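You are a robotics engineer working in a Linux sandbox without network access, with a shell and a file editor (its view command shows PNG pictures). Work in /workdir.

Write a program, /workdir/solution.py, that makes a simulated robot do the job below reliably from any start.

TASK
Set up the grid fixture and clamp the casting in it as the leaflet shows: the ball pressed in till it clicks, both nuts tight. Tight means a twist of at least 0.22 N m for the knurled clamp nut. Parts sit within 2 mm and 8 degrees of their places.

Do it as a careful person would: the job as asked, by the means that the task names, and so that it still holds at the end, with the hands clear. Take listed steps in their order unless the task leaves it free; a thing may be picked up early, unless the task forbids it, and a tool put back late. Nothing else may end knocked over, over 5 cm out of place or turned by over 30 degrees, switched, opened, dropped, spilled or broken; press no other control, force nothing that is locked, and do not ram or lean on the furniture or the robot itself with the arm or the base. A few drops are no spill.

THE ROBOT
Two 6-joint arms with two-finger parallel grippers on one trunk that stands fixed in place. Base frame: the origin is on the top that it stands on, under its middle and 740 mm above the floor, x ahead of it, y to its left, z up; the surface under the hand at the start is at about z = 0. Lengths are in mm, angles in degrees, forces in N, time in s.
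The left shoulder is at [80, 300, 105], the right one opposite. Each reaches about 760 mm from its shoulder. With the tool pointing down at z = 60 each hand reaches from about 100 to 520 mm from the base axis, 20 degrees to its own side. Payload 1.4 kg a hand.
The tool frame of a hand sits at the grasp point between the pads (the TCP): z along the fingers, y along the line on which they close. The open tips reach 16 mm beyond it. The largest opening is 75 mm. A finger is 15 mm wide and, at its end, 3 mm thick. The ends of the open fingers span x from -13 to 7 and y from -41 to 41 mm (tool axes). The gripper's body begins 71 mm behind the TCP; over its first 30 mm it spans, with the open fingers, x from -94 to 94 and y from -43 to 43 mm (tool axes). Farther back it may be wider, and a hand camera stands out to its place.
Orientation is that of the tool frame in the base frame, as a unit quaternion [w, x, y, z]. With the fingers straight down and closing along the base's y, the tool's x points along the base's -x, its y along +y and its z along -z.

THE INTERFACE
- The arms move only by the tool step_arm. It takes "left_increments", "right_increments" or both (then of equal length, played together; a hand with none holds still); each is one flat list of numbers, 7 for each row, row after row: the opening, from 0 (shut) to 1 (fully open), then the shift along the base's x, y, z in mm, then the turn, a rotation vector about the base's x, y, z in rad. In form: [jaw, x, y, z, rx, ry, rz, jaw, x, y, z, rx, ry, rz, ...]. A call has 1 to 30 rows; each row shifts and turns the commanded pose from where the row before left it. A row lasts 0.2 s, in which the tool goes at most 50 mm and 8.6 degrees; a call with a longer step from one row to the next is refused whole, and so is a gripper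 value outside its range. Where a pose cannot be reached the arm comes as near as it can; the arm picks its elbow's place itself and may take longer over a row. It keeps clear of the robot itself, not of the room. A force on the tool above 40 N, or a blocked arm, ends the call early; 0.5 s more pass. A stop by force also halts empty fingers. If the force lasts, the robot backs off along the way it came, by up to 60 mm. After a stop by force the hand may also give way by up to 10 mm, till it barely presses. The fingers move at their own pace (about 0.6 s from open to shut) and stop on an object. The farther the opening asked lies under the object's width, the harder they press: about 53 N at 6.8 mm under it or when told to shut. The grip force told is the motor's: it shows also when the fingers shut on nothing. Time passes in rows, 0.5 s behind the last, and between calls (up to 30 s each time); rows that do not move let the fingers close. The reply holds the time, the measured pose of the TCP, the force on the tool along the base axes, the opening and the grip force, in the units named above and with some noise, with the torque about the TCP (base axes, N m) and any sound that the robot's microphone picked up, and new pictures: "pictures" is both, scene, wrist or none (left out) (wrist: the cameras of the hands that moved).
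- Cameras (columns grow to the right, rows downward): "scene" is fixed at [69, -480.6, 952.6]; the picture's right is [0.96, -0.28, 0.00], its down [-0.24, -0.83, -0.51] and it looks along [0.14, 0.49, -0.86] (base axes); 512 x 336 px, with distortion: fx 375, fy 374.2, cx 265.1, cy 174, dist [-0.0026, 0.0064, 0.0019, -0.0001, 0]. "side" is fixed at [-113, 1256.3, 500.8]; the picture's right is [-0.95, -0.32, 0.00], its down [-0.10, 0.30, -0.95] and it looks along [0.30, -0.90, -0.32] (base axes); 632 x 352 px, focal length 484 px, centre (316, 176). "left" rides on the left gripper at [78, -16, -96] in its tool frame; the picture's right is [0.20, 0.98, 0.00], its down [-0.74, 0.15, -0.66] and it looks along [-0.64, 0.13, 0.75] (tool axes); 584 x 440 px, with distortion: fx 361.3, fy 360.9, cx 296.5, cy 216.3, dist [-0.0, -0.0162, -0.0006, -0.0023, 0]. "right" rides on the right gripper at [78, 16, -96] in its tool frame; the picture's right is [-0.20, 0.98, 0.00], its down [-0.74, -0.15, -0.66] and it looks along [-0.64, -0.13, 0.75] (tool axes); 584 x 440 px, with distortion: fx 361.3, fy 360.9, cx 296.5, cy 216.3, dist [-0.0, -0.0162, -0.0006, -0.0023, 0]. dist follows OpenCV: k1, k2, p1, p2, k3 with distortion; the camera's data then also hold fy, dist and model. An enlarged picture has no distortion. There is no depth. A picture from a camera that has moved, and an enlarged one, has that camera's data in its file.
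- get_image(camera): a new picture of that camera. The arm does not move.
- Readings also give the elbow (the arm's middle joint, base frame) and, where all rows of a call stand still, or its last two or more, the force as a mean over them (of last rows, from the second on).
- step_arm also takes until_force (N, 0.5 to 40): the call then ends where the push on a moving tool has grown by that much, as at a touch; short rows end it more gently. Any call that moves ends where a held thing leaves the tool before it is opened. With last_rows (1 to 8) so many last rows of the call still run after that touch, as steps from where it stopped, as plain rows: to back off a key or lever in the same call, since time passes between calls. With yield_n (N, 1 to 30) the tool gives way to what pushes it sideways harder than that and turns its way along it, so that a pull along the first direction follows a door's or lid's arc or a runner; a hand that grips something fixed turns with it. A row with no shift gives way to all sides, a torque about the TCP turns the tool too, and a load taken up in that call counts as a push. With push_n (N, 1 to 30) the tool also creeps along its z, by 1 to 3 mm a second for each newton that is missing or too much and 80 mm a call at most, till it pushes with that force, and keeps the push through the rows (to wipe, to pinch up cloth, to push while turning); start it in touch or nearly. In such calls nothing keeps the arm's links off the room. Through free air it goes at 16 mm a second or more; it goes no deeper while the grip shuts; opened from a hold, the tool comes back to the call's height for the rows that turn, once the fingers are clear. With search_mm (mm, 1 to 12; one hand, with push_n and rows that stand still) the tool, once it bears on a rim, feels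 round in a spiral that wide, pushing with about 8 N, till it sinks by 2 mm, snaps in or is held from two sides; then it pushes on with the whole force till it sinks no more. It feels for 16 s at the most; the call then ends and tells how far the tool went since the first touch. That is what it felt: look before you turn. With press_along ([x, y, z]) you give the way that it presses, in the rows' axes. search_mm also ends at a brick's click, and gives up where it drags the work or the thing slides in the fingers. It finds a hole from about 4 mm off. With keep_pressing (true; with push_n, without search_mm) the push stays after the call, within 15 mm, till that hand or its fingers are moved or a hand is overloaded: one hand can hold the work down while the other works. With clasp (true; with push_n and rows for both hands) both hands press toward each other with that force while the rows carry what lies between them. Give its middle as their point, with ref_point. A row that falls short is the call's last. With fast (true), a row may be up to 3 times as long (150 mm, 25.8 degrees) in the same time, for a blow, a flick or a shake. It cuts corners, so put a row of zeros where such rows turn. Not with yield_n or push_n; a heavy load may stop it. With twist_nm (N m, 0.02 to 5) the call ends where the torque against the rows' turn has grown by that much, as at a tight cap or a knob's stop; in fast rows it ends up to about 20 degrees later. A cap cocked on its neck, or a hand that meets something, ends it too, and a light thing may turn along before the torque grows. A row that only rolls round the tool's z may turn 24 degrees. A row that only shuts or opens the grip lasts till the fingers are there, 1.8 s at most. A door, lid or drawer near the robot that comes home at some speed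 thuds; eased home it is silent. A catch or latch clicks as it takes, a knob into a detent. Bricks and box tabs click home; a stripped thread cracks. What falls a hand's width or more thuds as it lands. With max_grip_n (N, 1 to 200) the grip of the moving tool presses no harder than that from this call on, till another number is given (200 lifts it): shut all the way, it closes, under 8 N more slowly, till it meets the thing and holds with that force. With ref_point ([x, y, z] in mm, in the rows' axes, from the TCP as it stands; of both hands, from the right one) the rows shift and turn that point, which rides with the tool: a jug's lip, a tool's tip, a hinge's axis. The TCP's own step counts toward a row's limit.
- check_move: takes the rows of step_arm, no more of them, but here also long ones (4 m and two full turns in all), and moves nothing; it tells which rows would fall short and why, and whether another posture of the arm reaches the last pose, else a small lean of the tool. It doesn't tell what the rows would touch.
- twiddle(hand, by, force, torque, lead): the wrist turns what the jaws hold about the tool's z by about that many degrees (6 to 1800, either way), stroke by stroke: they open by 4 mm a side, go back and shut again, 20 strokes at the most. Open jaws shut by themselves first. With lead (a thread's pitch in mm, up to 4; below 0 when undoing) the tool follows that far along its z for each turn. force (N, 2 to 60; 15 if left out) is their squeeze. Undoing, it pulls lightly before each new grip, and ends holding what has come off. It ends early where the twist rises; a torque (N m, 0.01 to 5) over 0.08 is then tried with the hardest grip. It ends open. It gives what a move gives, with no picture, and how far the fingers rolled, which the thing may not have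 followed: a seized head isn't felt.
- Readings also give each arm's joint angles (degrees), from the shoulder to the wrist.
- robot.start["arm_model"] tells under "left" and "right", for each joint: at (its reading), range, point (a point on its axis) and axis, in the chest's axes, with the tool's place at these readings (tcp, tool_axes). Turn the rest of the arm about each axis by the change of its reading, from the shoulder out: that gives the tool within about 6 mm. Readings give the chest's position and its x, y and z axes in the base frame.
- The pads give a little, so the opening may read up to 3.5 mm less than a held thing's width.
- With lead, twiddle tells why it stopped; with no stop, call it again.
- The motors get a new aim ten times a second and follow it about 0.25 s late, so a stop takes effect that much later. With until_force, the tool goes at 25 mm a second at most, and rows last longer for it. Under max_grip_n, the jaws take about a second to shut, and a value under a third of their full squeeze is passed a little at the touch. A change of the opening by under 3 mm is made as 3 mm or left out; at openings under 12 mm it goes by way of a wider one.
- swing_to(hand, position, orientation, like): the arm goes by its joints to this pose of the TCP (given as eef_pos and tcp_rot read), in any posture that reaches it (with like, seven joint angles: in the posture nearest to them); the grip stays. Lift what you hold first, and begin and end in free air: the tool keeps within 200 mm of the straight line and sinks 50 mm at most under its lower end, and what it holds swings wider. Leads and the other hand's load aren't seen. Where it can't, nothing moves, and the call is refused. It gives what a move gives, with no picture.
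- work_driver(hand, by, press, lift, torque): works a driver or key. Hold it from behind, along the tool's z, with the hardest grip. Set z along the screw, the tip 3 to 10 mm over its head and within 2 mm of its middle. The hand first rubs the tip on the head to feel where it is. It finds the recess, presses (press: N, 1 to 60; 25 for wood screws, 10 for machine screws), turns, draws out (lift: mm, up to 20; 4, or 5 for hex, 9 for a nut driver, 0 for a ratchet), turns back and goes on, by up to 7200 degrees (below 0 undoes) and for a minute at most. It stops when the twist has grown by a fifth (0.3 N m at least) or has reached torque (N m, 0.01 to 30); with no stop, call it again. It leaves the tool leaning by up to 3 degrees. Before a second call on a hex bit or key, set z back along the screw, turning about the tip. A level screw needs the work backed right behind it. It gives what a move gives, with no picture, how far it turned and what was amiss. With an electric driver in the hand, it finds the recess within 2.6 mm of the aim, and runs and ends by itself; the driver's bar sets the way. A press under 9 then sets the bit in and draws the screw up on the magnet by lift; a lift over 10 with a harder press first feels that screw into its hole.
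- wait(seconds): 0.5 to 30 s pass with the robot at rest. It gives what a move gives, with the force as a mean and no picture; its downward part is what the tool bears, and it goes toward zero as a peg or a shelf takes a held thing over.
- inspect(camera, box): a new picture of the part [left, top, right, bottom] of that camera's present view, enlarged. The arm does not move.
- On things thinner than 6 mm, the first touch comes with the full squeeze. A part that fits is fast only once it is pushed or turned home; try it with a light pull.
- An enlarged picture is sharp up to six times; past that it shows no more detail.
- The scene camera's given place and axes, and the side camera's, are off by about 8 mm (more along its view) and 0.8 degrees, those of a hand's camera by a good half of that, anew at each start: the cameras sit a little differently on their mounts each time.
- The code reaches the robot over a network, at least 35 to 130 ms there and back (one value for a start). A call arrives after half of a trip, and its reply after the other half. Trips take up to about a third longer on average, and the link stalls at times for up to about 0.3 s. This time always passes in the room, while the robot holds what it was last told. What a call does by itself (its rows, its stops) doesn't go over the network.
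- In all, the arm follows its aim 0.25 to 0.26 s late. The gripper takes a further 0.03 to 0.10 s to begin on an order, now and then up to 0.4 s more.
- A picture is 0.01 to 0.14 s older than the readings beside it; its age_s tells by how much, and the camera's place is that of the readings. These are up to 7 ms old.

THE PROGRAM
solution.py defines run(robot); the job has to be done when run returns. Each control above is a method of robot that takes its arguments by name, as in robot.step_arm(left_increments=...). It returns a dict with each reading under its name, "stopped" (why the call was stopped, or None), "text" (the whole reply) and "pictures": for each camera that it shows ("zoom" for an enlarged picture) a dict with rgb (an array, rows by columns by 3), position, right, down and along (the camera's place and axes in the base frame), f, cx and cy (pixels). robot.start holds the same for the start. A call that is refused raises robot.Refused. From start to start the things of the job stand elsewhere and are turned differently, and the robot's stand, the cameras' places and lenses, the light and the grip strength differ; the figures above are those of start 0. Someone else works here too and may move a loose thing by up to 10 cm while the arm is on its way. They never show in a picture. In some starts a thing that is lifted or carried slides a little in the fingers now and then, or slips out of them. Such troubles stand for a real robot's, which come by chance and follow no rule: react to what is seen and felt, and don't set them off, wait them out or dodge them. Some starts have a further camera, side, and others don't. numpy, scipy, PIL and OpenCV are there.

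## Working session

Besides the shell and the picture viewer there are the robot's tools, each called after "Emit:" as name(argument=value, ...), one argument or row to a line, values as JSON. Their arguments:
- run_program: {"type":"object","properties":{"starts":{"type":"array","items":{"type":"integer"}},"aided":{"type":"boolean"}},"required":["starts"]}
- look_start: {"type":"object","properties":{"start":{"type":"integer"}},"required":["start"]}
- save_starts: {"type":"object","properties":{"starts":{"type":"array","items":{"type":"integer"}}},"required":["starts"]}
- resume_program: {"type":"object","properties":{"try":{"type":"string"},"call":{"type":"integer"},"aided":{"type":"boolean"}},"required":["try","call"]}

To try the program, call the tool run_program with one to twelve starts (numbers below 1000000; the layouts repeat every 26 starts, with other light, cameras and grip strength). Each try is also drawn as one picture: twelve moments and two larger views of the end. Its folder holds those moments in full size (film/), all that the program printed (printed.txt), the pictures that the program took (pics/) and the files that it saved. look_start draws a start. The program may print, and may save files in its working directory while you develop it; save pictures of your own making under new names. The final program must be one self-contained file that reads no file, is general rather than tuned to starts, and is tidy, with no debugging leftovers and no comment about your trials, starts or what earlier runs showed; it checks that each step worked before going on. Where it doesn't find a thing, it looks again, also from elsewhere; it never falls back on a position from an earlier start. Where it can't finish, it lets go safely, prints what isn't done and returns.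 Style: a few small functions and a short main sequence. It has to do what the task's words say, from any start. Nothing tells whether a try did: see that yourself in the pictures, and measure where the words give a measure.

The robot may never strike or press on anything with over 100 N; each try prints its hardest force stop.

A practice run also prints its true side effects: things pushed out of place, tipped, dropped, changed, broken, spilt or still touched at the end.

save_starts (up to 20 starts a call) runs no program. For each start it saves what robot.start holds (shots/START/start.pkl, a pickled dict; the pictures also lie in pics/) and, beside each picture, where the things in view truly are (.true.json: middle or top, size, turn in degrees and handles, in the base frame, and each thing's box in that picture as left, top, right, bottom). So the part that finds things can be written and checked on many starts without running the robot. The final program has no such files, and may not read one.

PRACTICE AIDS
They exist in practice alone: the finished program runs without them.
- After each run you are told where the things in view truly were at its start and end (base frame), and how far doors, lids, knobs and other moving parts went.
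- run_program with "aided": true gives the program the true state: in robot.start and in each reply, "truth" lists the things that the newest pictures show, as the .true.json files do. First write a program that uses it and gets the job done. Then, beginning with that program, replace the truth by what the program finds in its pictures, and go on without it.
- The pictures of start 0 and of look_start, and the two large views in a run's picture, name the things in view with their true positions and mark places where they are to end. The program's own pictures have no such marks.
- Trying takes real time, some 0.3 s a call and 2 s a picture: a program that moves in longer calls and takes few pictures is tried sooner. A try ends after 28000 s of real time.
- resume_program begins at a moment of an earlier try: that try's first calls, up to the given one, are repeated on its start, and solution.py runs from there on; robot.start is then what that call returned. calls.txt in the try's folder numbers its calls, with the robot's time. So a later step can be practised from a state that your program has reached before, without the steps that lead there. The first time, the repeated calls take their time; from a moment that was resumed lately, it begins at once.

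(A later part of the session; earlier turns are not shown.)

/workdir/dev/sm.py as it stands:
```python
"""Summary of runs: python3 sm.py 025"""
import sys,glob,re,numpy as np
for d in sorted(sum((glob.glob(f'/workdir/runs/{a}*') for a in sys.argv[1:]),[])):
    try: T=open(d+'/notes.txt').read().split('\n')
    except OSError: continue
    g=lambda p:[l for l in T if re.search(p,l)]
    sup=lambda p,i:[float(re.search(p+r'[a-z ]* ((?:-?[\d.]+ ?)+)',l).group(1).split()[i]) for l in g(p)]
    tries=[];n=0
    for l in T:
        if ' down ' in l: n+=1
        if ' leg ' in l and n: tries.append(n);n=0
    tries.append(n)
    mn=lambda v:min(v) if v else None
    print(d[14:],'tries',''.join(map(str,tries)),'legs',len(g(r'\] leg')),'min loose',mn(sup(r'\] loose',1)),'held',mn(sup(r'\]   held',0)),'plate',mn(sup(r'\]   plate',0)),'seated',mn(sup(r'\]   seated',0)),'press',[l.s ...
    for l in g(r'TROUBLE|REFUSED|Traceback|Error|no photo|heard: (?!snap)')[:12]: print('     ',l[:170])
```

Emit:
run_program(
  starts=[20,21,22,23,24,25,88,89,90,91,92,93],
)

```text
start 20: the program ran to its end; ended at 1828 s after 763 calls; force stops 0; side effects: none; picture: runs/040_start20/film.png
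truly, at the start (base frame, mm): yellow rest pad middle [158.0, 21.0, 14.0], turned 54.0 degrees; yellow rest pad middle [469.0, -294.0, 14.0], turned -123.0 degrees; yellow rest pad middle [217.0, 106.0, 14.0], turned 41.0 degrees; blue locating pin middle [285.0, 188.0, 21.0], turned 49.0 degrees; blue locating pin middle [115.0, -204.0, 21.0], turned 101.0 degrees; red heel post middle [245.0, -26.0, 22.0], turned -45.0 degrees; red heel post middle [548.0, 46.0, 22.0], turned 68.0 degrees; bearing cover casting middle [418.0, -612.0, 13.0], turned -67.0 degrees; black strap clamp middle [177.0, -307.0, 6.0], turned -126.0 degrees; black strap clamp middle [167.0, -467.0, 6.0], turned -102.0 degrees; green tooling ball middle [448.0, -132.0, 9.0], turned -59.0 degrees; knurled clamp nut middle [389.0, -418.0, 10.0], turned -18.0 degrees; knurled clamp nut middle [235.0, -544.0, 10.0], turned -116.0 degrees; fixture leaflet middle [646.0, -301.0, 133.0], turned -99.0 degrees; locator block middle [330.0, 60.0, 9.0], turned -90.0 degrees; planet gear middle [365.0, 702.0, 12.0], turned -90.0 degrees
truly, at the end (base frame, mm): yellow rest pad middle [350.0, -295.0, 22.0], turned 44.0 degrees; yellow rest pad middle [320.0, -235.0, 22.0], turned -114.0 degrees; yellow rest pad middle [350.0, -175.0, 22.0], turned -111.0 degrees; blue locating pin middle [380.0, -265.0, 29.0], turned -21.0 degrees; red heel post middle [350.0, -115.0, 30.0], turned -17.0 degrees; red heel post middle [350.0, -355.0, 30.0], turned 96.0 degrees; bearing cover casting middle [350.0, -234.0, 49.0], turned -91.0 degrees; black strap clamp middle [350.0, -142.0, 49.0], turned -89.0 degrees; black strap clamp middle [349.0, -329.0, 49.0], turned 90.0 degrees; green tooling ball middle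 [290.0, -325.0, 32.0], turned -103.0 degrees; knurled clamp nut middle [350.0, -145.0, 65.0], turned -26.0 degrees; knurled clamp nut middle [350.0, -325.0, 65.0], turned -123.0 degrees; washer board middle [275.0, 767.0, 8.0], turned -90.0 degrees; planet gear middle [365.0, 702.0, 12.0], turned -90.0 degrees; planet gear middle [365.0, 777.0, 12.0], turned -90.0 degrees
The fixture is set up and the casting is clamped.
calls 763 real 2087 cpu 183

start 21: the program ran to its end; ended at 1897 s after 802 calls; force stops 0; side effects: none; picture: runs/040_start21/film.png
truly, at the start (base frame, mm): yellow rest pad middle [229.0, -34.0, 14.0], turned -52.0 degrees; yellow rest pad middle [484.0, -66.0, 14.0], turned 35.0 degrees; yellow rest pad middle [189.0, -129.0, 14.0], turned 137.0 degrees; blue locating pin middle [476.0, -222.0, 21.0], turned -118.0 degrees; blue locating pin middle [471.0, 241.0, 21.0], turned -19.0 degrees; red heel post middle [149.0, 55.0, 22.0], turned 136.0 degrees; red heel post middle [189.0, 208.0, 22.0], turned 30.0 degrees; bearing cover casting middle [469.0, -445.0, 13.0], turned 63.0 degrees; black strap clamp middle [209.0, -261.0, 6.0], turned 80.0 degrees; black strap clamp middle [483.0, -276.0, 6.0], turned 17.0 degrees; green tooling ball middle [366.0, 46.0, 9.0], turned -151.0 degrees; knurled clamp nut middle [357.0, -596.0, 10.0], turned -88.0 degrees; knurled clamp nut middle [105.0, -453.0, 10.0], turned -132.0 degrees; locator block middle [330.0, 160.0, 9.0], turned -90.0 degrees; fixture leaflet middle [671.0, -158.0, 133.0], turned -86.0 degrees
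truly, at the end (base frame, mm): yellow rest pad middle [350.0, -195.0, 22.0], turned -82.0 degrees; yellow rest pad middle [350.0, -75.0, 22.0], turned 57.0 degrees; yellow rest pad middle [320.0, -135.0, 22.0], turned 108.0 degrees; blue locating pin middle [380.0, -165.0, 29.0], turned -107.0 degrees; blue locating pin middle [380.0, -105.0, 29.0], turned -57.0 degrees; red heel post middle [350.0, -15.0, 30.0], turned 127.0 degrees; red heel post middle [350.0, -255.0, 30.0], turned 10.0 degrees; bearing cover casting middle [350.0, -136.0, 49.0], turned -90.0 degrees; black strap clamp middle [349.0, -229.0, 49.0], turned 90.0 degrees; black strap clamp middle [350.0, -41.0, 49.0], turned -89.0 degrees; green tooling ball middle [290.0, -225.0, 32.0], turned -59.0 degrees; knurled clamp nut middle [350.0, -225.0, 65.0], turned -66.0 degrees; knurled clamp nut middle [350.0, -45.0, 65.0], turned -22.0 degrees; washer board middle [275.0, 867.0, 8.0], turned -90.0 degrees
The fixture is set up and the casting is clamped.
calls 802 real 2255 cpu 218

start 22: the program ran to its end; ended at 1062 s after 364 calls; force stops 0; side effects: none; picture: runs/040_start22/film.png
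truly, at the start (base frame, mm): yellow rest pad middle [301.0, 86.0, 14.0], turned 170.0 degrees; yellow rest pad middle [276.0, -172.0, 14.0], turned 43.0 degrees; yellow rest pad middle [199.0, -142.0, 14.0], turned 63.0 degrees; blue locating pin middle [375.0, 103.0, 21.0], turned -22.0 degrees; blue locating pin middle [287.0, 229.0, 21.0], turned -14.0 degrees; red heel post middle [536.0, -83.0, 22.0], turned 49.0 degrees; red heel post middle [334.0, -182.0, 22.0], turned 118.0 degrees; bearing cover casting middle [617.0, -237.0, 13.0], turned 172.0 degrees; black strap clamp middle [518.0, -512.0, 6.0], turned 47.0 degrees; black strap clamp middle [458.0, -321.0, 6.0], turned -135.0 degrees; green tooling ball middle [403.0, -249.0, 9.0], turned -130.0 degrees; knurled clamp nut middle [319.0, -237.0, 10.0], turned 69.0 degrees; knurled clamp nut middle [456.0, -452.0, 10.0], turned -86.0 degrees; locator block middle [191.0, 64.0, 9.0], turned -45.0 degrees; fixture leaflet middle [568.0, 113.0, 133.0], turned -42.0 degrees
truly, at the end (base frame, mm): yellow rest pad middle [456.0, -173.0, 22.0], turned -35.0 degrees; yellow rest pad middle [371.0, -89.0, 22.0], turned -23.0 degrees; yellow rest pad middle [392.0, -152.0, 22.0], turned 38.0 degrees; blue locating pin middle [414.0, -89.0, 29.0], turned -47.0 degrees; blue locating pin middle [456.0, -131.0, 29.0], turned -60.0 degrees; red heel post middle [499.0, -215.0, 30.0], turned -15.0 degrees; red heel post middle [329.0, -46.0, 30.0], turned 73.0 degrees; bearing cover casting middle [617.0, -237.0, 13.0], turned 172.0 degrees; black strap clamp middle [518.0, -512.0, 6.0], turned 47.0 degrees; black strap clamp middle [458.0, -321.0, 6.0], turned -135.0 degrees; green tooling ball middle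 [403.0, -249.0, 9.0], turned -130.0 degrees; knurled clamp nut middle [319.0, -237.0, 10.0], turned 69.0 degrees; knurled clamp nut middle [456.0, -452.0, 10.0], turned -86.0 degrees
Stopped: the tooling ball can't be gripped where it lies. Not done: tooling ball, casting, strap clamp, clamp nut
calls 364 real 2059 cpu 439

start 23: the program ran to its end; ended at 2503 s after 977 calls; force stops 0; side effects: none; picture: runs/040_start23/film.png
truly, at the start (base frame, mm): yellow rest pad middle [171.0, 92.0, 14.0], turned -86.0 degrees; yellow rest pad middle [152.0, -75.0, 14.0], turned 103.0 degrees; yellow rest pad middle [247.0, -138.0, 14.0], turned -41.0 degrees; blue locating pin middle [414.0, 38.0, 21.0], turned -164.0 degrees; blue locating pin middle [315.0, 39.0, 9.0], turned -173.0 degrees; red heel post middle [478.0, -75.0, 22.0], turned -41.0 degrees; red heel post middle [432.0, 76.0, 22.0], turned -172.0 degrees; bearing cover casting middle [504.0, -435.0, 13.0], turned -173.0 degrees; black strap clamp middle [155.0, -226.0, 6.0], turned 99.0 degrees; black strap clamp middle [492.0, -149.0, 6.0], turned -91.0 degrees; green tooling ball middle [225.0, -71.0, 9.0], turned 5.0 degrees; knurled clamp nut middle [307.0, -364.0, 10.0], turned -65.0 degrees; knurled clamp nut middle [352.0, -446.0, 10.0], turned -172.0 degrees; locator block middle [330.0, 161.0, 9.0], turned -90.0 degrees; fixture leaflet middle [646.0, -129.0, 133.0], turned -91.0 degrees
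truly, at the end (base frame, mm): yellow rest pad middle [350.0, -195.0, 22.0], turned -47.0 degrees; yellow rest pad middle [320.0, -135.0, 22.0], turned 61.0 degrees; yellow rest pad middle [350.0, -75.0, 22.0], turned -169.0 degrees; blue locating pin middle [380.0, -105.0, 29.0], turned -129.0 degrees; blue locating pin middle [380.0, -165.0, 29.0], turned 35.0 degrees; red heel post middle [350.0, -15.0, 30.0], turned 17.0 degrees; red heel post middle [350.0, -255.0, 30.0], turned -30.0 degrees; bearing cover casting middle [350.0, -136.0, 49.0], turned -90.0 degrees; black strap clamp middle [350.0, -41.0, 49.0], turned -90.0 degrees; black strap clamp middle [350.0, -229.0, 49.0], turned 90.0 degrees; green tooling ball middle [290.0, -225.0, 32.0], turned 61.0 degrees; knurled clamp nut middle [350.0, -225.0, 65.0], turned -95.0 degrees; knurled clamp nut middle [350.0, -45.0, 65.0], turned -32.0 degrees; planet gear middle [365.0, 802.0, 12.0], turned -90.0 degrees; washer board middle [275.0, 867.0, 8.0], turned -90.0 degrees
The fixture is set up and the casting is clamped.
calls 977 real 3230 cpu 591

start 24: the program ran to its end; ended at 1903 s after 814 calls; force stops 0; side effects: none; picture: runs/040_start24/film.png
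truly, at the start (base frame, mm): yellow rest pad middle [470.0, 148.0, 14.0], turned -66.0 degrees; yellow rest pad middle [373.0, 127.0, 14.0], turned 100.0 degrees; yellow rest pad middle [202.0, -11.0, 14.0], turned 123.0 degrees; blue locating pin middle [469.0, 222.0, 21.0], turned -69.0 degrees; blue locating pin middle [225.0, 59.0, 21.0], turned -108.0 degrees; red heel post middle [469.0, 26.0, 22.0], turned -155.0 degrees; red heel post middle [188.0, 100.0, 22.0], turned 154.0 degrees; bearing cover casting middle [317.0, -448.0, 13.0], turned -180.0 degrees; black strap clamp middle [187.0, -307.0, 6.0], turned 32.0 degrees; black strap clamp middle [201.0, -104.0, 6.0], turned -36.0 degrees; green tooling ball middle [422.0, 293.0, 9.0], turned -43.0 degrees; knurled clamp nut middle [221.0, -186.0, 10.0], turned -116.0 degrees; knurled clamp nut middle [361.0, -249.0, 10.0], turned -176.0 degrees; locator block middle [330.0, 260.0, 9.0], turned -90.0 degrees; fixture leaflet middle [620.0, 27.0, 133.0], turned -93.0 degrees
truly, at the end (base frame, mm): yellow rest pad middle [350.0, 25.0, 22.0], turned -124.0 degrees; yellow rest pad middle [350.0, -95.0, 22.0], turned 71.0 degrees; yellow rest pad middle [320.0, -35.0, 22.0], turned 104.0 degrees; blue locating pin middle [380.0, -5.0, 29.0], turned -107.0 degrees; blue locating pin middle [380.0, -65.0, 29.0], turned -137.0 degrees; red heel post middle [350.0, -155.0, 30.0], turned -93.0 degrees; red heel post middle [350.0, 85.0, 30.0], turned -84.0 degrees; bearing cover casting middle [350.0, -34.0, 49.0], turned -91.0 degrees; black strap clamp middle [349.0, -129.0, 49.0], turned 90.0 degrees; black strap clamp middle [350.0, 59.0, 49.0], turned -90.0 degrees; green tooling ball middle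 [290.0, -125.0, 32.0], turned 78.0 degrees; knurled clamp nut middle [350.0, -125.0, 65.0], turned -161.0 degrees; knurled clamp nut middle [350.0, 55.0, 65.0], turned 174.0 degrees; locator block middle [330.0, 260.0, 9.0], turned -90.0 degrees
The fixture is set up and the casting is clamped.
calls 814 real 2206 cpu 208

start 25: the program ran to its end; ended at 583 s after 222 calls; force stops 0; side effects: none; picture: runs/040_start25/film.png
truly, at the start (base frame, mm): yellow rest pad middle [613.0, 252.0, 14.0], turned -67.0 degrees; yellow rest pad middle [732.0, 377.0, 14.0], turned 144.0 degrees; yellow rest pad middle [542.0, 231.0, 14.0], turned 168.0 degrees; blue locating pin middle [280.0, 378.0, 21.0], turned 15.0 degrees; blue locating pin middle [586.0, 201.0, 21.0], turned -148.0 degrees; red heel post middle [333.0, 350.0, 22.0], turned 71.0 degrees; red heel post middle [329.0, 291.0, 22.0], turned -123.0 degrees; bearing cover casting middle [212.0, -114.0, 13.0], turned -177.0 degrees; black strap clamp middle [202.0, 319.0, 6.0], turned -136.0 degrees; black strap clamp middle [4.0, 165.0, 6.0], turned -43.0 degrees; green tooling ball middle [425.0, 69.0, 9.0], turned -92.0 degrees; knurled clamp nut middle [100.0, -16.0, 10.0], turned 126.0 degrees; knurled clamp nut middle [182.0, 143.0, 10.0], turned 101.0 degrees; locator block middle [559.0, 375.0, 9.0], turned -135.0 degrees; fixture leaflet middle [622.0, 15.0, 133.0], turned -131.0 degrees
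truly, at the end (base frame, mm): yellow rest pad middle [407.0, 195.0, 22.0], turned -33.0 degrees; yellow rest pad middle [732.0, 377.0, 14.0], turned 144.0 degrees; yellow rest pad middle [343.0, 173.0, 22.0], turned 122.0 degrees; blue locating pin middle [280.0, 378.0, 21.0], turned 15.0 degrees; blue locating pin middle [586.0, 201.0, 21.0], turned -148.0 degrees; red heel post middle [333.0, 350.0, 22.0], turned 71.0 degrees; red heel post middle [329.0, 291.0, 22.0], turned -123.0 degrees; bearing cover casting middle [212.0, -114.0, 13.0], turned -177.0 degrees; black strap clamp middle [202.0, 319.0, 6.0], turned -136.0 degrees; black strap clamp middle [4.0, 165.0, 6.0], turned -43.0 degrees; green tooling ball middle [425.0, 69.0, 9.0], turned -92.0 degrees; knurled clamp nut middle [100.0, -16.0, 10.0], turned 126.0 degrees; knurled clamp nut middle [182.0, 143.0, 10.0], turned 101.0 degrees
Stopped: the rest pad can't be gripped where it lies. Not done: rest pad, locating pin, heel post, tooling ball, casting, strap clamp, clamp nut
calls 222 real 1512 cpu 278

start 88: the program ran to its end; ended at 1928 s after 852 calls; force stops 0; side effects: none; picture: runs/040_start88/film.png
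truly, at the start (base frame, mm): yellow rest pad middle [444.0, 167.0, 14.0], turned -23.0 degrees; yellow rest pad middle [244.0, 369.0, 14.0], turned -118.0 degrees; yellow rest pad middle [250.0, 178.0, 14.0], turned 68.0 degrees; blue locating pin middle [203.0, -14.0, 21.0], turned -59.0 degrees; blue locating pin middle [332.0, 412.0, 21.0], turned 144.0 degrees; red heel post middle [191.0, 281.0, 22.0], turned -85.0 degrees; red heel post middle [144.0, 249.0, 22.0], turned -113.0 degrees; bearing cover casting middle [455.0, -269.0, 13.0], turned -94.0 degrees; black strap clamp middle [304.0, -400.0, 6.0], turned -23.0 degrees; black strap clamp middle [499.0, 36.0, 6.0], turned 117.0 degrees; green tooling ball middle [189.0, -97.0, 9.0], turned 177.0 degrees; knurled clamp nut middle [240.0, -236.0, 10.0], turned -29.0 degrees; knurled clamp nut middle [350.0, -248.0, 10.0], turned -28.0 degrees; locator block middle [330.0, 260.0, 9.0], turned -90.0 degrees; fixture leaflet middle [667.0, -62.0, 133.0], turned -92.0 degrees
truly, at the end (base frame, mm): yellow rest pad middle [320.0, -35.0, 22.0], turned -55.0 degrees; yellow rest pad middle [350.0, 25.0, 22.0], turned 161.0 degrees; yellow rest pad middle [350.0, -95.0, 22.0], turned -23.0 degrees; blue locating pin middle [380.0, -65.0, 29.0], turned -80.0 degrees; blue locating pin middle [380.0, -5.0, 29.0], turned 80.0 degrees; red heel post middle [350.0, 85.0, 30.0], turned -56.0 degrees; bearing cover casting middle [350.0, -35.0, 49.0], turned -90.0 degrees; black strap clamp middle [350.0, -129.0, 49.0], turned 90.0 degrees; black strap clamp middle [350.0, 59.0, 49.0], turned -90.0 degrees; green tooling ball middle [290.0, -125.0, 32.0], turned 172.0 degrees; knurled clamp nut middle [350.0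, 55.0, 65.0], turned -6.0 degrees; knurled clamp nut middle [350.0, -125.0, 65.0], turned -54.0 degrees; locator block middle [330.0, 260.0, 9.0], turned -90.0 degrees
The fixture is set up and the casting is clamped.
calls 852 real 2159 cpu 193

start 89: the program ran to its end; ended at 2105 s after 852 calls; force stops 0; side effects: none; picture: runs/040_start89/film.png
truly, at the start (base frame, mm): yellow rest pad middle [493.0, 54.0, 14.0], turned -49.0 degrees; yellow rest pad middle [244.0, 76.0, 14.0], turned 173.0 degrees; yellow rest pad middle [216.0, -123.0, 14.0], turned 137.0 degrees; blue locating pin middle [426.0, 231.0, 21.0], turned -156.0 degrees; blue locating pin middle [191.0, 37.0, 21.0], turned -135.0 degrees; red heel post middle [116.0, 147.0, 22.0], turned 31.0 degrees; red heel post middle [457.0, 123.0, 22.0], turned 140.0 degrees; bearing cover casting middle [415.0, -347.0, 13.0], turned 71.0 degrees; black strap clamp middle [294.0, -361.0, 6.0], turned -67.0 degrees; black strap clamp middle [251.0, -474.0, 6.0], turned 125.0 degrees; green tooling ball middle [134.0, 14.0, 9.0], turned 66.0 degrees; knurled clamp nut middle [341.0, -500.0, 10.0], turned 70.0 degrees; knurled clamp nut middle [503.0, -469.0, 10.0], turned 117.0 degrees; locator block middle [330.0, 210.0, 9.0], turned -90.0 degrees; fixture leaflet middle [656.0, -40.0, 133.0], turned -82.0 degrees
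truly, at the end (base frame, mm): yellow rest pad middle [350.0, -145.0, 22.0], turned 79.0 degrees; yellow rest pad middle [350.0, -25.0, 22.0], turned 143.0 degrees; yellow rest pad middle [320.0, -85.0, 22.0], turned 126.0 degrees; blue locating pin middle [380.0, -55.0, 29.0], turned 165.0 degrees; blue locating pin middle [380.0, -115.0, 29.0], turned -177.0 degrees; red heel post middle [350.0, 35.0, 30.0], turned 151.0 degrees; red heel post middle [350.0, -205.0, 30.0], turned 139.0 degrees; bearing cover casting middle [350.0, -86.0, 49.0], turned -90.0 degrees; black strap clamp middle [350.0, -178.0, 49.0], turned 90.0 degrees; black strap clamp middle [350.0, 8.0, 49.0], turned -89.0 degrees; green tooling ball middle [290.0, -175.0, 32.0], turned -23.0 degrees; knurled clamp nut middle [350.0, -175.0, 65.0], turned 113.0 degrees; knurled clamp nut middle [350.0, 5.0, 65.0], turned 79.0 degrees; locator block middle [330.0, 210.0, 9.0], turned -90.0 degrees
The fixture is set up and the casting is clamped.
calls 852 real 2409 cpu 274

start 90: the program ran to its end; ended at 2153 s after 884 calls; force stops 0; side effects: none; picture: runs/040_start90/film.png
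truly, at the start (base frame, mm): yellow rest pad middle [428.0, 147.0, 14.0], turned 31.0 degrees; yellow rest pad middle [177.0, -89.0, 14.0], turned 174.0 degrees; yellow rest pad middle [209.0, 49.0, 14.0], turned 28.0 degrees; blue locating pin middle [211.0, -188.0, 21.0], turned -17.0 degrees; blue locating pin middle [468.0, 18.0, 21.0], turned -49.0 degrees; red heel post middle [204.0, -147.0, 22.0], turned 52.0 degrees; red heel post middle [437.0, 247.0, 22.0], turned 9.0 degrees; bearing cover casting middle [420.0, -398.0, 13.0], turned 150.0 degrees; black strap clamp middle [257.0, -445.0, 6.0], turned -169.0 degrees; black strap clamp middle [381.0, -574.0, 6.0], turned 8.0 degrees; green tooling ball middle [330.0, 30.0, 9.0], turned 175.0 degrees; knurled clamp nut middle [112.0, -492.0, 10.0], turned 115.0 degrees; knurled clamp nut middle [278.0, -339.0, 10.0], turned 108.0 degrees; locator block middle [330.0, 160.0, 9.0], turned -90.0 degrees; fixture leaflet middle [636.0, -79.0, 133.0], turned -102.0 degrees
truly, at the end (base frame, mm): yellow rest pad middle [350.0, -75.0, 22.0], turned -41.0 degrees; yellow rest pad middle [320.0, -135.0, 22.0], turned 151.0 degrees; blue locating pin middle [380.0, -105.0, 29.0], turned -85.0 degrees; blue locating pin middle [380.0, -165.0, 29.0], turned -53.0 degrees; red heel post middle [350.0, -255.0, 30.0], turned 7.0 degrees; red heel post middle [350.0, -15.0, 30.0], turned -54.0 degrees; bearing cover casting middle [350.0, -135.0, 49.0], turned -90.0 degrees; black strap clamp middle [350.0, -42.0, 49.0], turned -89.0 degrees; black strap clamp middle [350.0, -229.0, 49.0], turned 90.0 degrees; green tooling ball middle [290.0, -225.0, 32.0], turned -67.0 degrees; knurled clamp nut middle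 [350.0, -45.0, 65.0], turned 118.0 degrees; knurled clamp nut middle [350.0, -225.0, 65.0], turned 95.0 degrees; washer board middle [275.0, 867.0, 8.0], turned -90.0 degrees
The fixture is set up and the casting is clamped.
calls 884 real 2544 cpu 298

start 91: the program ran to its end; ended at 1793 s after 791 calls; force stops 0; side effects: none; picture: runs/040_start91/film.png
truly, at the start (base frame, mm): yellow rest pad middle [212.0, 583.0, 14.0], turned 131.0 degrees; yellow rest pad middle [169.0, 219.0, 14.0], turned -115.0 degrees; yellow rest pad middle [479.0, 468.0, 14.0], turned 125.0 degrees; blue locating pin middle [567.0, 512.0, 21.0], turned 6.0 degrees; blue locating pin middle [236.0, 411.0, 21.0], turned 99.0 degrees; red heel post middle [501.0, 268.0, 22.0], turned 54.0 degrees; red heel post middle [441.0, 225.0, 22.0], turned 70.0 degrees; bearing cover casting middle [152.0, 101.0, 13.0], turned 150.0 degrees; black strap clamp middle [497.0, 151.0, 6.0], turned 49.0 degrees; black strap clamp middle [178.0, -48.0, 6.0], turned 31.0 degrees; green tooling ball middle [467.0, 386.0, 9.0], turned -83.0 degrees; knurled clamp nut middle [290.0, -185.0, 10.0], turned -63.0 degrees; knurled clamp nut middle [430.0, -115.0, 10.0], turned 136.0 degrees; locator block middle [330.0, 460.0, 9.0], turned -90.0 degrees
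truly, at the end (base frame, mm): yellow rest pad middle [320.0, 165.0, 22.0], turned 41.0 degrees; yellow rest pad middle [350.0, 225.0, 22.0], turned -177.0 degrees; yellow rest pad middle [350.0, 105.0, 22.0], turned 53.0 degrees; blue locating pin middle [380.0, 135.0, 29.0], turned -64.0 degrees; blue locating pin middle [380.0, 195.0, 29.0], turned 58.0 degrees; red heel post middle [350.0, 45.0, 30.0], turned -27.0 degrees; red heel post middle [350.0, 285.0, 30.0], turned 129.0 degrees; bearing cover casting middle [350.0, 165.0, 49.0], turned -91.0 degrees; black strap clamp middle [350.0, 259.0, 49.0], turned -89.0 degrees; black strap clamp middle [349.0, 71.0, 49.0], turned 90.0 degrees; green tooling ball middle [290.0, 75.0, 32.0], turned 119.0 degrees; knurled clamp nut middle [350.0, 75.0, 65.0], turned -84.0 degrees; knurled clamp nut middle [350.0, 255.0, 65.0], turned 135.0 degrees; locator block middle [330.0, 460.0, 9.0], turned -90.0 degrees
The fixture is set up and the casting is clamped.
calls 791 real 1907 cpu 141

start 92: the program ran to its end; ended at 2120 s after 884 calls; force stops 0; side effects: none; picture: runs/040_start92/film.png
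truly, at the start (base frame, mm): yellow rest pad middle [114.0, 178.0, 14.0], turned -3.0 degrees; yellow rest pad middle [228.0, 164.0, 14.0], turned -126.0 degrees; yellow rest pad middle [296.0, -190.0, 14.0], turned 13.0 degrees; blue locating pin middle [105.0, -58.0, 21.0], turned -29.0 degrees; blue locating pin middle [116.0, -9.0, 21.0], turned -77.0 degrees; red heel post middle [293.0, 95.0, 22.0], turned -179.0 degrees; red heel post middle [236.0, -188.0, 22.0], turned -96.0 degrees; bearing cover casting middle [330.0, -314.0, 13.0], turned 0.0 degrees; black strap clamp middle [450.0, -411.0, 6.0], turned 14.0 degrees; black strap clamp middle [379.0, -522.0, 6.0], turned 108.0 degrees; green tooling ball middle [477.0, -21.0, 9.0], turned -46.0 degrees; knurled clamp nut middle [629.0, -523.0, 10.0], turned 131.0 degrees; knurled clamp nut middle [575.0, -391.0, 10.0], turned 105.0 degrees; locator block middle [191.0, 64.0, 9.0], turned -45.0 degrees; fixture leaflet middle [604.0, 74.0, 133.0], turned -48.0 degrees
truly, at the end (base frame, mm): yellow rest pad middle [456.0, -173.0, 22.0], turned -77.0 degrees; yellow rest pad middle [392.0, -152.0, 22.0], turned -1.0 degrees; blue locating pin middle [414.0, -88.0, 29.0], turned -113.0 degrees; blue locating pin middle [456.0, -131.0, 29.0], turned 0.0 degrees; red heel post middle [498.0, -216.0, 30.0], turned -107.0 degrees; red heel post middle [329.0, -46.0, 30.0], turned -9.0 degrees; bearing cover casting middle [413.0, -130.0, 49.0], turned -46.0 degrees; black strap clamp middle [348.0, -64.0, 49.0], turned -45.0 degrees; black strap clamp middle [479.0, -197.0, 49.0], turned 135.0 degrees; green tooling ball middle [435.0, -237.0, 32.0], turned -140.0 degrees; knurled clamp nut middle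 [477.0, -194.0, 65.0], turned 119.0 degrees; knurled clamp nut middle [350.0, -67.0, 65.0], turned 114.0 degrees
The fixture is set up and the casting is clamped.
calls 884 real 2350 cpu 219

start 93: the program ran to its end; ended at 1860 s after 769 calls; force stops 0; side effects: none; picture: runs/040_start93/film.png
truly, at the start (base frame, mm): yellow rest pad middle [464.0, 449.0, 14.0], turned -11.0 degrees; yellow rest pad middle [65.0, 95.0, 14.0], turned 147.0 degrees; yellow rest pad middle [346.0, 193.0, 14.0], turned -175.0 degrees; blue locating pin middle [148.0, 159.0, 21.0], turned -126.0 degrees; blue locating pin middle [188.0, 153.0, 21.0], turned 150.0 degrees; red heel post middle [527.0, 162.0, 22.0], turned -58.0 degrees; red heel post middle [487.0, 210.0, 22.0], turned -140.0 degrees; bearing cover casting middle [508.0, -298.0, 13.0], turned -160.0 degrees; black strap clamp middle [203.0, -108.0, 6.0], turned -49.0 degrees; black strap clamp middle [515.0, 74.0, 6.0], turned 138.0 degrees; green tooling ball middle [225.0, 62.0, 9.0], turned 11.0 degrees; knurled clamp nut middle [281.0, -227.0, 10.0], turned 34.0 degrees; knurled clamp nut middle [267.0, -291.0, 10.0], turned 49.0 degrees; locator block middle [330.0, 310.0, 9.0], turned -90.0 degrees; fixture leaflet middle [674.0, 16.0, 133.0], turned -88.0 degrees
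truly, at the end (base frame, mm): yellow rest pad middle [320.0, 15.0, 22.0], turned -82.0 degrees; yellow rest pad middle [350.0, 75.0, 22.0], turned 47.0 degrees; yellow rest pad middle [350.0, -45.0, 22.0], turned -174.0 degrees; blue locating pin middle [380.0, 45.0, 29.0], turned 149.0 degrees; red heel post middle [350.0, -105.0, 30.0], turned -127.0 degrees; red heel post middle [350.0, 135.0, 30.0], turned -50.0 degrees; bearing cover casting middle [350.0, 15.0, 49.0], turned -90.0 degrees; black strap clamp middle [350.0, 109.0, 49.0], turned -89.0 degrees; black strap clamp middle [349.0, -78.0, 49.0], turned 90.0 degrees; green tooling ball middle [290.0, -75.0, 32.0], turned -32.0 degrees; knurled clamp nut middle [350.0, 105.0, 65.0], turned 28.0 degrees; knurled clamp nut middle [350.0, -75.0, 65.0], turned 54.0 degrees; locator block middle [330.0, 310.0, 9.0], turned -90.0 degrees
The fixture is set up and the casting is clamped.
calls 769 real 2028 cpu 170
```

```bash
cd /workdir/dev; python3 sm.py 040 | cut -c1-260 | head -120; wc -l src/*
```

```text
040_start20 tries 2121111111111 legs 14 min loose 0.54 held 0.51 plate 0.95 seated 0.68 press ['15.0'] stock 12
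040_start21 tries 1111111111111 legs 15 min loose 0.57 held 0.54 plate 0.95 seated 0.73 press ['15.0'] stock 13
040_start22 tries 11111110 legs 11 min loose 0.63 held 0.82 plate 0.91 seated 0.67 press [] stock 13
      [303 0] TROUBLE the tooling ball can't be gripped where it lies
      [314 0] TROUBLE the tooling ball can't be gripped where it lies
      [325 0] TROUBLE the tooling ball can't be gripped where it lies
      [331 0] TROUBLE the tooling ball can't be gripped where it lies
      [335 0] TROUBLE the tooling ball can't be gripped where it lies
      [339 0] TROUBLE the tooling ball can't be gripped where it lies
      [343 0] TROUBLE the tooling ball can't be gripped where it lies
      [347 0] TROUBLE the tooling ball can't be gripped where it lies
      [351 0] TROUBLE the tooling ball can't be gripped where it lies
      [360 0] TROUBLE the tooling ball can't be gripped where it lies
040_start23 tries 1111111111111 legs 26 min loose 0.1 held 0.5 plate 0.92 seated 0.63 press ['17.5'] stock 13
      [187 348] TROUBLE the right arm: stopped in row 1 (right hand): the held thing left the tool; the commanded pose is now the measured one
      [198 0] TROUBLE the rest pad is no longer where it was
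      [297 728] TROUBLE the right arm: stopped in row 7 (right hand): the held thing left the tool; the commanded pose is now the measured one
      [359 905] TROUBLE the right arm: stopped in row 4 (right hand): the held thing left the tool; the commanded pose is now the measured one
      [555 1419] TROUBLE the right arm: stopped in row 4 (right hand): the held thing left the tool; the commanded pose is now the measured one
      [671 1722] TROUBLE the right arm: stopped in row 4 (right hand): the held thing left the tool; the commanded pose is now the measured one
040_start24 tries 1111111111111 legs 15 min loose 0.0 held 0.43 plate 0.91 seated 0.66 press ['15.0'] stock 13
      [326 0] TROUBLE the tooling ball is no longer where it was
040_start25 tries 11 legs 2 min loose 0.86 held 0.9 plate 1.0 seated 0.79 press [] stock 13
      [184 0] TROUBLE the rest pad can't be gripped where it lies
      [188 0] TROUBLE the rest pad can't be gripped where it lies
      [192 0] TROUBLE the rest pad can't be gripped where it lies
      [196 0] TROUBLE the rest pad can't be gripped where it lies
      [200 0] TROUBLE the rest pad can't be gripped where it lies
      [204 0] TROUBLE the rest pad can't be gripped where it lies
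      [208 0] TROUBLE the rest pad can't be gripped where it lies
      [212 0] TROUBLE the rest pad can't be gripped where it lies
      [216 0] TROUBLE the rest pad can't be gripped where it lies
      [220 0] TROUBLE the rest pad can't be gripped where it lies
040_start88 tries 1211111111111 legs 17 min loose 0.54 held 0.53 plate 0.99 seated 0.72 press ['15.0'] stock 13
      [419 906] TROUBLE the right arm: the fingers missed the strap clamp
040_start89 tries 1111111111111 legs 18 min loose 0.56 held 0.58 plate 0.96 seated 0.7 press ['17.5'] stock 13
      [504 1272] TROUBLE the right arm: the fingers missed the clamp nut
040_start90 tries 1111111111111 legs 20 min loose 0.14 held 0.67 plate 0.74 seated 0.62 press ['17.5'] stock 13
      [236 475] TROUBLE the right arm: stopped in row 4 (right hand): the held thing left the tool; the commanded pose is now the measured one
      [277 0] TROUBLE the locating pin is no longer where it was
      [337 756] TROUBLE the right arm: stopped in row 4 (right hand): the held thing left the tool; the commanded pose is now the measured one
      [717 1742] TROUBLE the right arm: stopped in row 4 (right hand): the held thing left the tool; the commanded pose is now the measured one
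040_start91 tries 2111131111511 legs 13 min loose 0.57 held 0.52 plate 0.95 seated 0.65 press ['15.0'] stock 13
040_start92 tries 2116111421111 legs 18 min loose 0.0 held 0.46 plate 0.91 seated 0.62 press ['15.0'] stock 13
      [294 0] TROUBLE the heel post is no longer where it was
      [370 0] TROUBLE the tooling ball is no longer where it was
040_start93 tries 1111111112111 legs 14 min loose 0.65 held 0.4 plate 0.9 seated 0.73 press ['15.0'] stock 13
   82 src/00_head.py
  133 src/10_shapes.py
  135 src/20_parts.py
  151 src/30_picture.py
  148 src/40_kin.py
   56 src/50_plate.py
   78 src/55_spot.py
  215 src/60_arm.py
  247 src/70_cell.py
  133 src/80_plan.py
  210 src/85_carry.py
  143 src/90_job.py
 1731 total
```

```bash
cd /workdir/dev; cat src/80_plan.py
```

```text
# ---------------------------------------------------------------- choosing grips

TILTS, SPINS = DEG * np.arange(-175, 185, 5), DEG * np.arange(0, 360, 10)


def grip_pose(kind, tilt, spin):
    """The tool in the part's frame. A tilt turns it about the line on which the fingers close."""
    bend = np.sin(2 * np.abs(tilt))[..., None]
    return (shift(kind.grip + 2 * bend * Z) @ turn(2, spin) @ turn(1, tilt) @ DOWN
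            @ shift((-11 - 1.5 * np.abs(bend)) * Z))


def grip_table(kind):
    """All grips, by tilt and spin; two more rows take a lying part by its ends."""
    endwise = shift(np.mean(kind.ends) * Z) @ turn(2, SPINS) @ turn(0, DEG * np.array([[90], [-90]])) @ shift(-9 * Z)
    return np.vstack([grip_pose(kind, *np.meshgrid(TILTS, SPINS, indexing="ij")), endwise])


def elbow_room(cell, arm, part, pose, q, opening):
    """The gaps of a hand that is open round the part at this pose; it may all but touch what the part rests on."""
    under = [floor for floor in cell.floors if floor.top == cell.level(pose[:3, 3])]
    beside = [solid for solid in cell.obstacles(arm, part) if solid not in under]
    under += [CASTING.hull[0].moved(pose)] * (part.kind is CASTING)
    return np.minimum(arm.gaps(q, beside, opening, []), 3 * arm.gaps(q, under, opening, []) + 6)


def snag_costs(arm, tools):
    """The cost of poses that are like those at which something went wrong."""
    return sum(np.maximum(24 - 36 * norm(tools[:, :3, :3] - snag[:3, :3], axis=(1, 2)), 0)
               * (norm(tools[:, :2, 3] - snag[:2, 3], axis=1) < 40) for snag in arm.snags)


def grip_costs(cell, part, pose, grips, hover=HOVER):
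    """How awkward these grips, all of one span, are for each arm with the part at this pose; inf if they can't be."""
    tools, opening = pose @ grips.reshape(-1, 4, 4), part.kind.opening(grips[0, 0])
    upright = (tools[:, 2, 2] < -0.5) & (np.abs(tools[:, 2, 1]) < 0.36)
    costs = np.full((2, len(tools)), np.inf)
    for arm, row in zip(cell.arms, costs):
        q, above = (arm.joints_at(raised(tools[upright], z)) for z in (0, hover))
        room = np.minimum(joint_room(q), joint_room(above)) / DEG
        index, q, above, room = (values[room > 2] for values in (np.flatnonzero(upright), q, above, room))
        gaps = elbow_room(cell, arm, part, pose, q, opening)
        to_robot = np.minimum(arm.gaps(q, STANDS, opening, []), arm.gaps(above, STANDS, opening + 10, []))
        strained = joint_room(arm.joints_at(raised(tools[index], hover + SAG))) < 2 * DEG
        row[index] = np.where(gaps > -3, 80 / np.clip(gaps, 0.5, 16) - 40 * np.minimum(gaps, 0)
                              + 3 * np.maximum(20 - to_robot, 0) + 40 / np.minimum(room, 12)
                              + 12 * (1 + tools[index, 2, 2]) + 40 * np.abs(tools[index, 2, 1])
                              + 0.5 * np.abs(q[:, 5]) + 80 * (part.kind is CASTING) * strained
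                              + snag_costs(arm, tools[index]), np.inf)
    return costs.reshape(2, *grips.shape[:2])


def spin_costs(kind):
    """The cost of gripping with one spin and putting down with another.

    A round part needs no certain spin. A strap that is gripped askew turns into line with the fingers.
    """
    skew = np.abs(wrapped(SPINS[:, None] - SPINS))
    if kind is STRAP:
        return np.where((skew < 35 * DEG) & (np.abs(np.sin(SPINS)) < 0.01), 50 * skew, np.inf)
    return np.where(kind.round | (skew < DEG), 0, np.inf)


def stopovers(cell, part):
    """Free poses on the bench or the plate where the part can be put down for a new grip."""
    kind, poses = part.kind, []
    spots = [(x, y, -TOP) for x in range(-240, 241, 60) for y in (-150, -215)]
    for x, y, z in spots + [(x, y, 0) for x in (-105, -45, 15) for y in (-45, 45)]:
        for lying, rest in enumerate(kind.rests[:2]):
            turns = [0] if kind.round and not lying else np.arange(8) * np.pi / 4
            poses += [cell.plate @ shift(x, y, z) @ turn(2, angle) @ rest for angle in turns if lying or z < 0]
    poses = np.array(poses)
    return poses[gaps_between(kind.hull, raised(poses, 8), cell.obstacles(cell.arms[0], part)) > 7]


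@dataclass
class Leg:
    """One carry: which arm grips which part how, and where it puts it."""
    cost: float
    arm: Arm
    part: Part
    grip: np.ndarray     # the tool in the part's frame, before the fingers shut
    release: np.ndarray  # the tool in the target's frame
    target: np.ndarray
    place: np.ndarray    # the target in the plate's frame; None for a stopover


def plan_legs(cell, part, place, stops, whim):
    """For each way to grip the part, the first carry of the best way to the place with up to so many stopovers."""
    kind, spins, grips = part.kind, spin_costs(part.kind), grip_table(part.kind)
    targets = [cell.plate @ place, *(stopovers(cell, part) if stops else [])]
    hovers = [HOVER, kind.entry + 25] + [HOVER] * (len(targets) - 1)
    costs = np.array([np.hstack([grip_costs(cell, part, pose, rows, hover) for rows in (grips[:-2], grips[-2:])])
                      for pose, hover in zip([part.pose, *targets], hovers)])
    costs += whim * CHANCE.random(costs.shape)
    taking, costs = costs[0], costs[1:]
    onward = np.r_[0, np.full(len(targets) - 1, np.inf)]
    for _ in range(stops):
        putting = (costs + onward[:, None, None, None]).min(0)
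        onward[1:] = (costs[1:] + (putting[:, :, None] + spins).min(-1)).min((1, 2, 3))
        onward[1:] += [10 + 15 * (cell.level(pose[:3, 3]) > 0) for pose in targets[1:]]
    putting = costs + onward[:, None, None, None]
    total = taking[..., None] + spins + putting.min(0)[:, :, None]
    for side, tilt, first in np.argwhere(total.min(-1) < np.inf):
        last = total[side, tilt, first].argmin()
        stop = putting[:, side, tilt, last].argmin()
        yield Leg(total[side, tilt, first, last], cell.arms[side], part, grips[tilt, first], grips[tilt, last],
                  targets[stop], None if stop else place)


def cheapest(cell, legs, limit=np.inf):
    """The cheapest of the legs that the robot admits, or None."""
    return next((leg for leg in sorted(legs, key=lambda leg: leg.cost) if leg.cost < limit
                 and cell.admits(leg.arm, leg.part.pose @ leg.grip)
                 and cell.admits(leg.arm, leg.target @ leg.release)), None)


def choose_leg(cell, kind, whim):
    """The best next carry for any loose part of this kind; whim varies the choice."""
    loose = cell.loose(kind)
    if not loose:
        raise Trouble(f"no loose {kind.name} is to be seen")
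    loose = [part for part in loose if cell.floors[1].distance(part.body[None] * [1, 1, 0]) < 0] or loose
    for stops, limit in ((0, 70 + 2 * whim), (2, np.inf)):
        pairs = itertools.product(loose, cell.free_places(kind))
        if leg := cheapest(cell, [leg for pair in pairs for leg in plan_legs(cell, *pair, stops, whim)], limit):
            note("leg", kind.name, np.round(leg.cost), leg.arm.name, "from", leg.part.body, round(leg.part.pose[2, 2]), "tilt", round(np.arccos(-(leg.part.pose @ leg.grip)[2, 2]) / DEG), "to", leg.target[:3, 3], round(leg.target[2, 2]), "tilt", round(np.arccos(-(leg.target @ leg.release)[2, 2]) / DEG), "span", kind.span(leg.grip))
            return leg
    cell.busy_at = loose[0].body
    cell.parts.remove(loose[0])
    raise Trouble(f"the {kind.name} can't be gripped where it lies")
```

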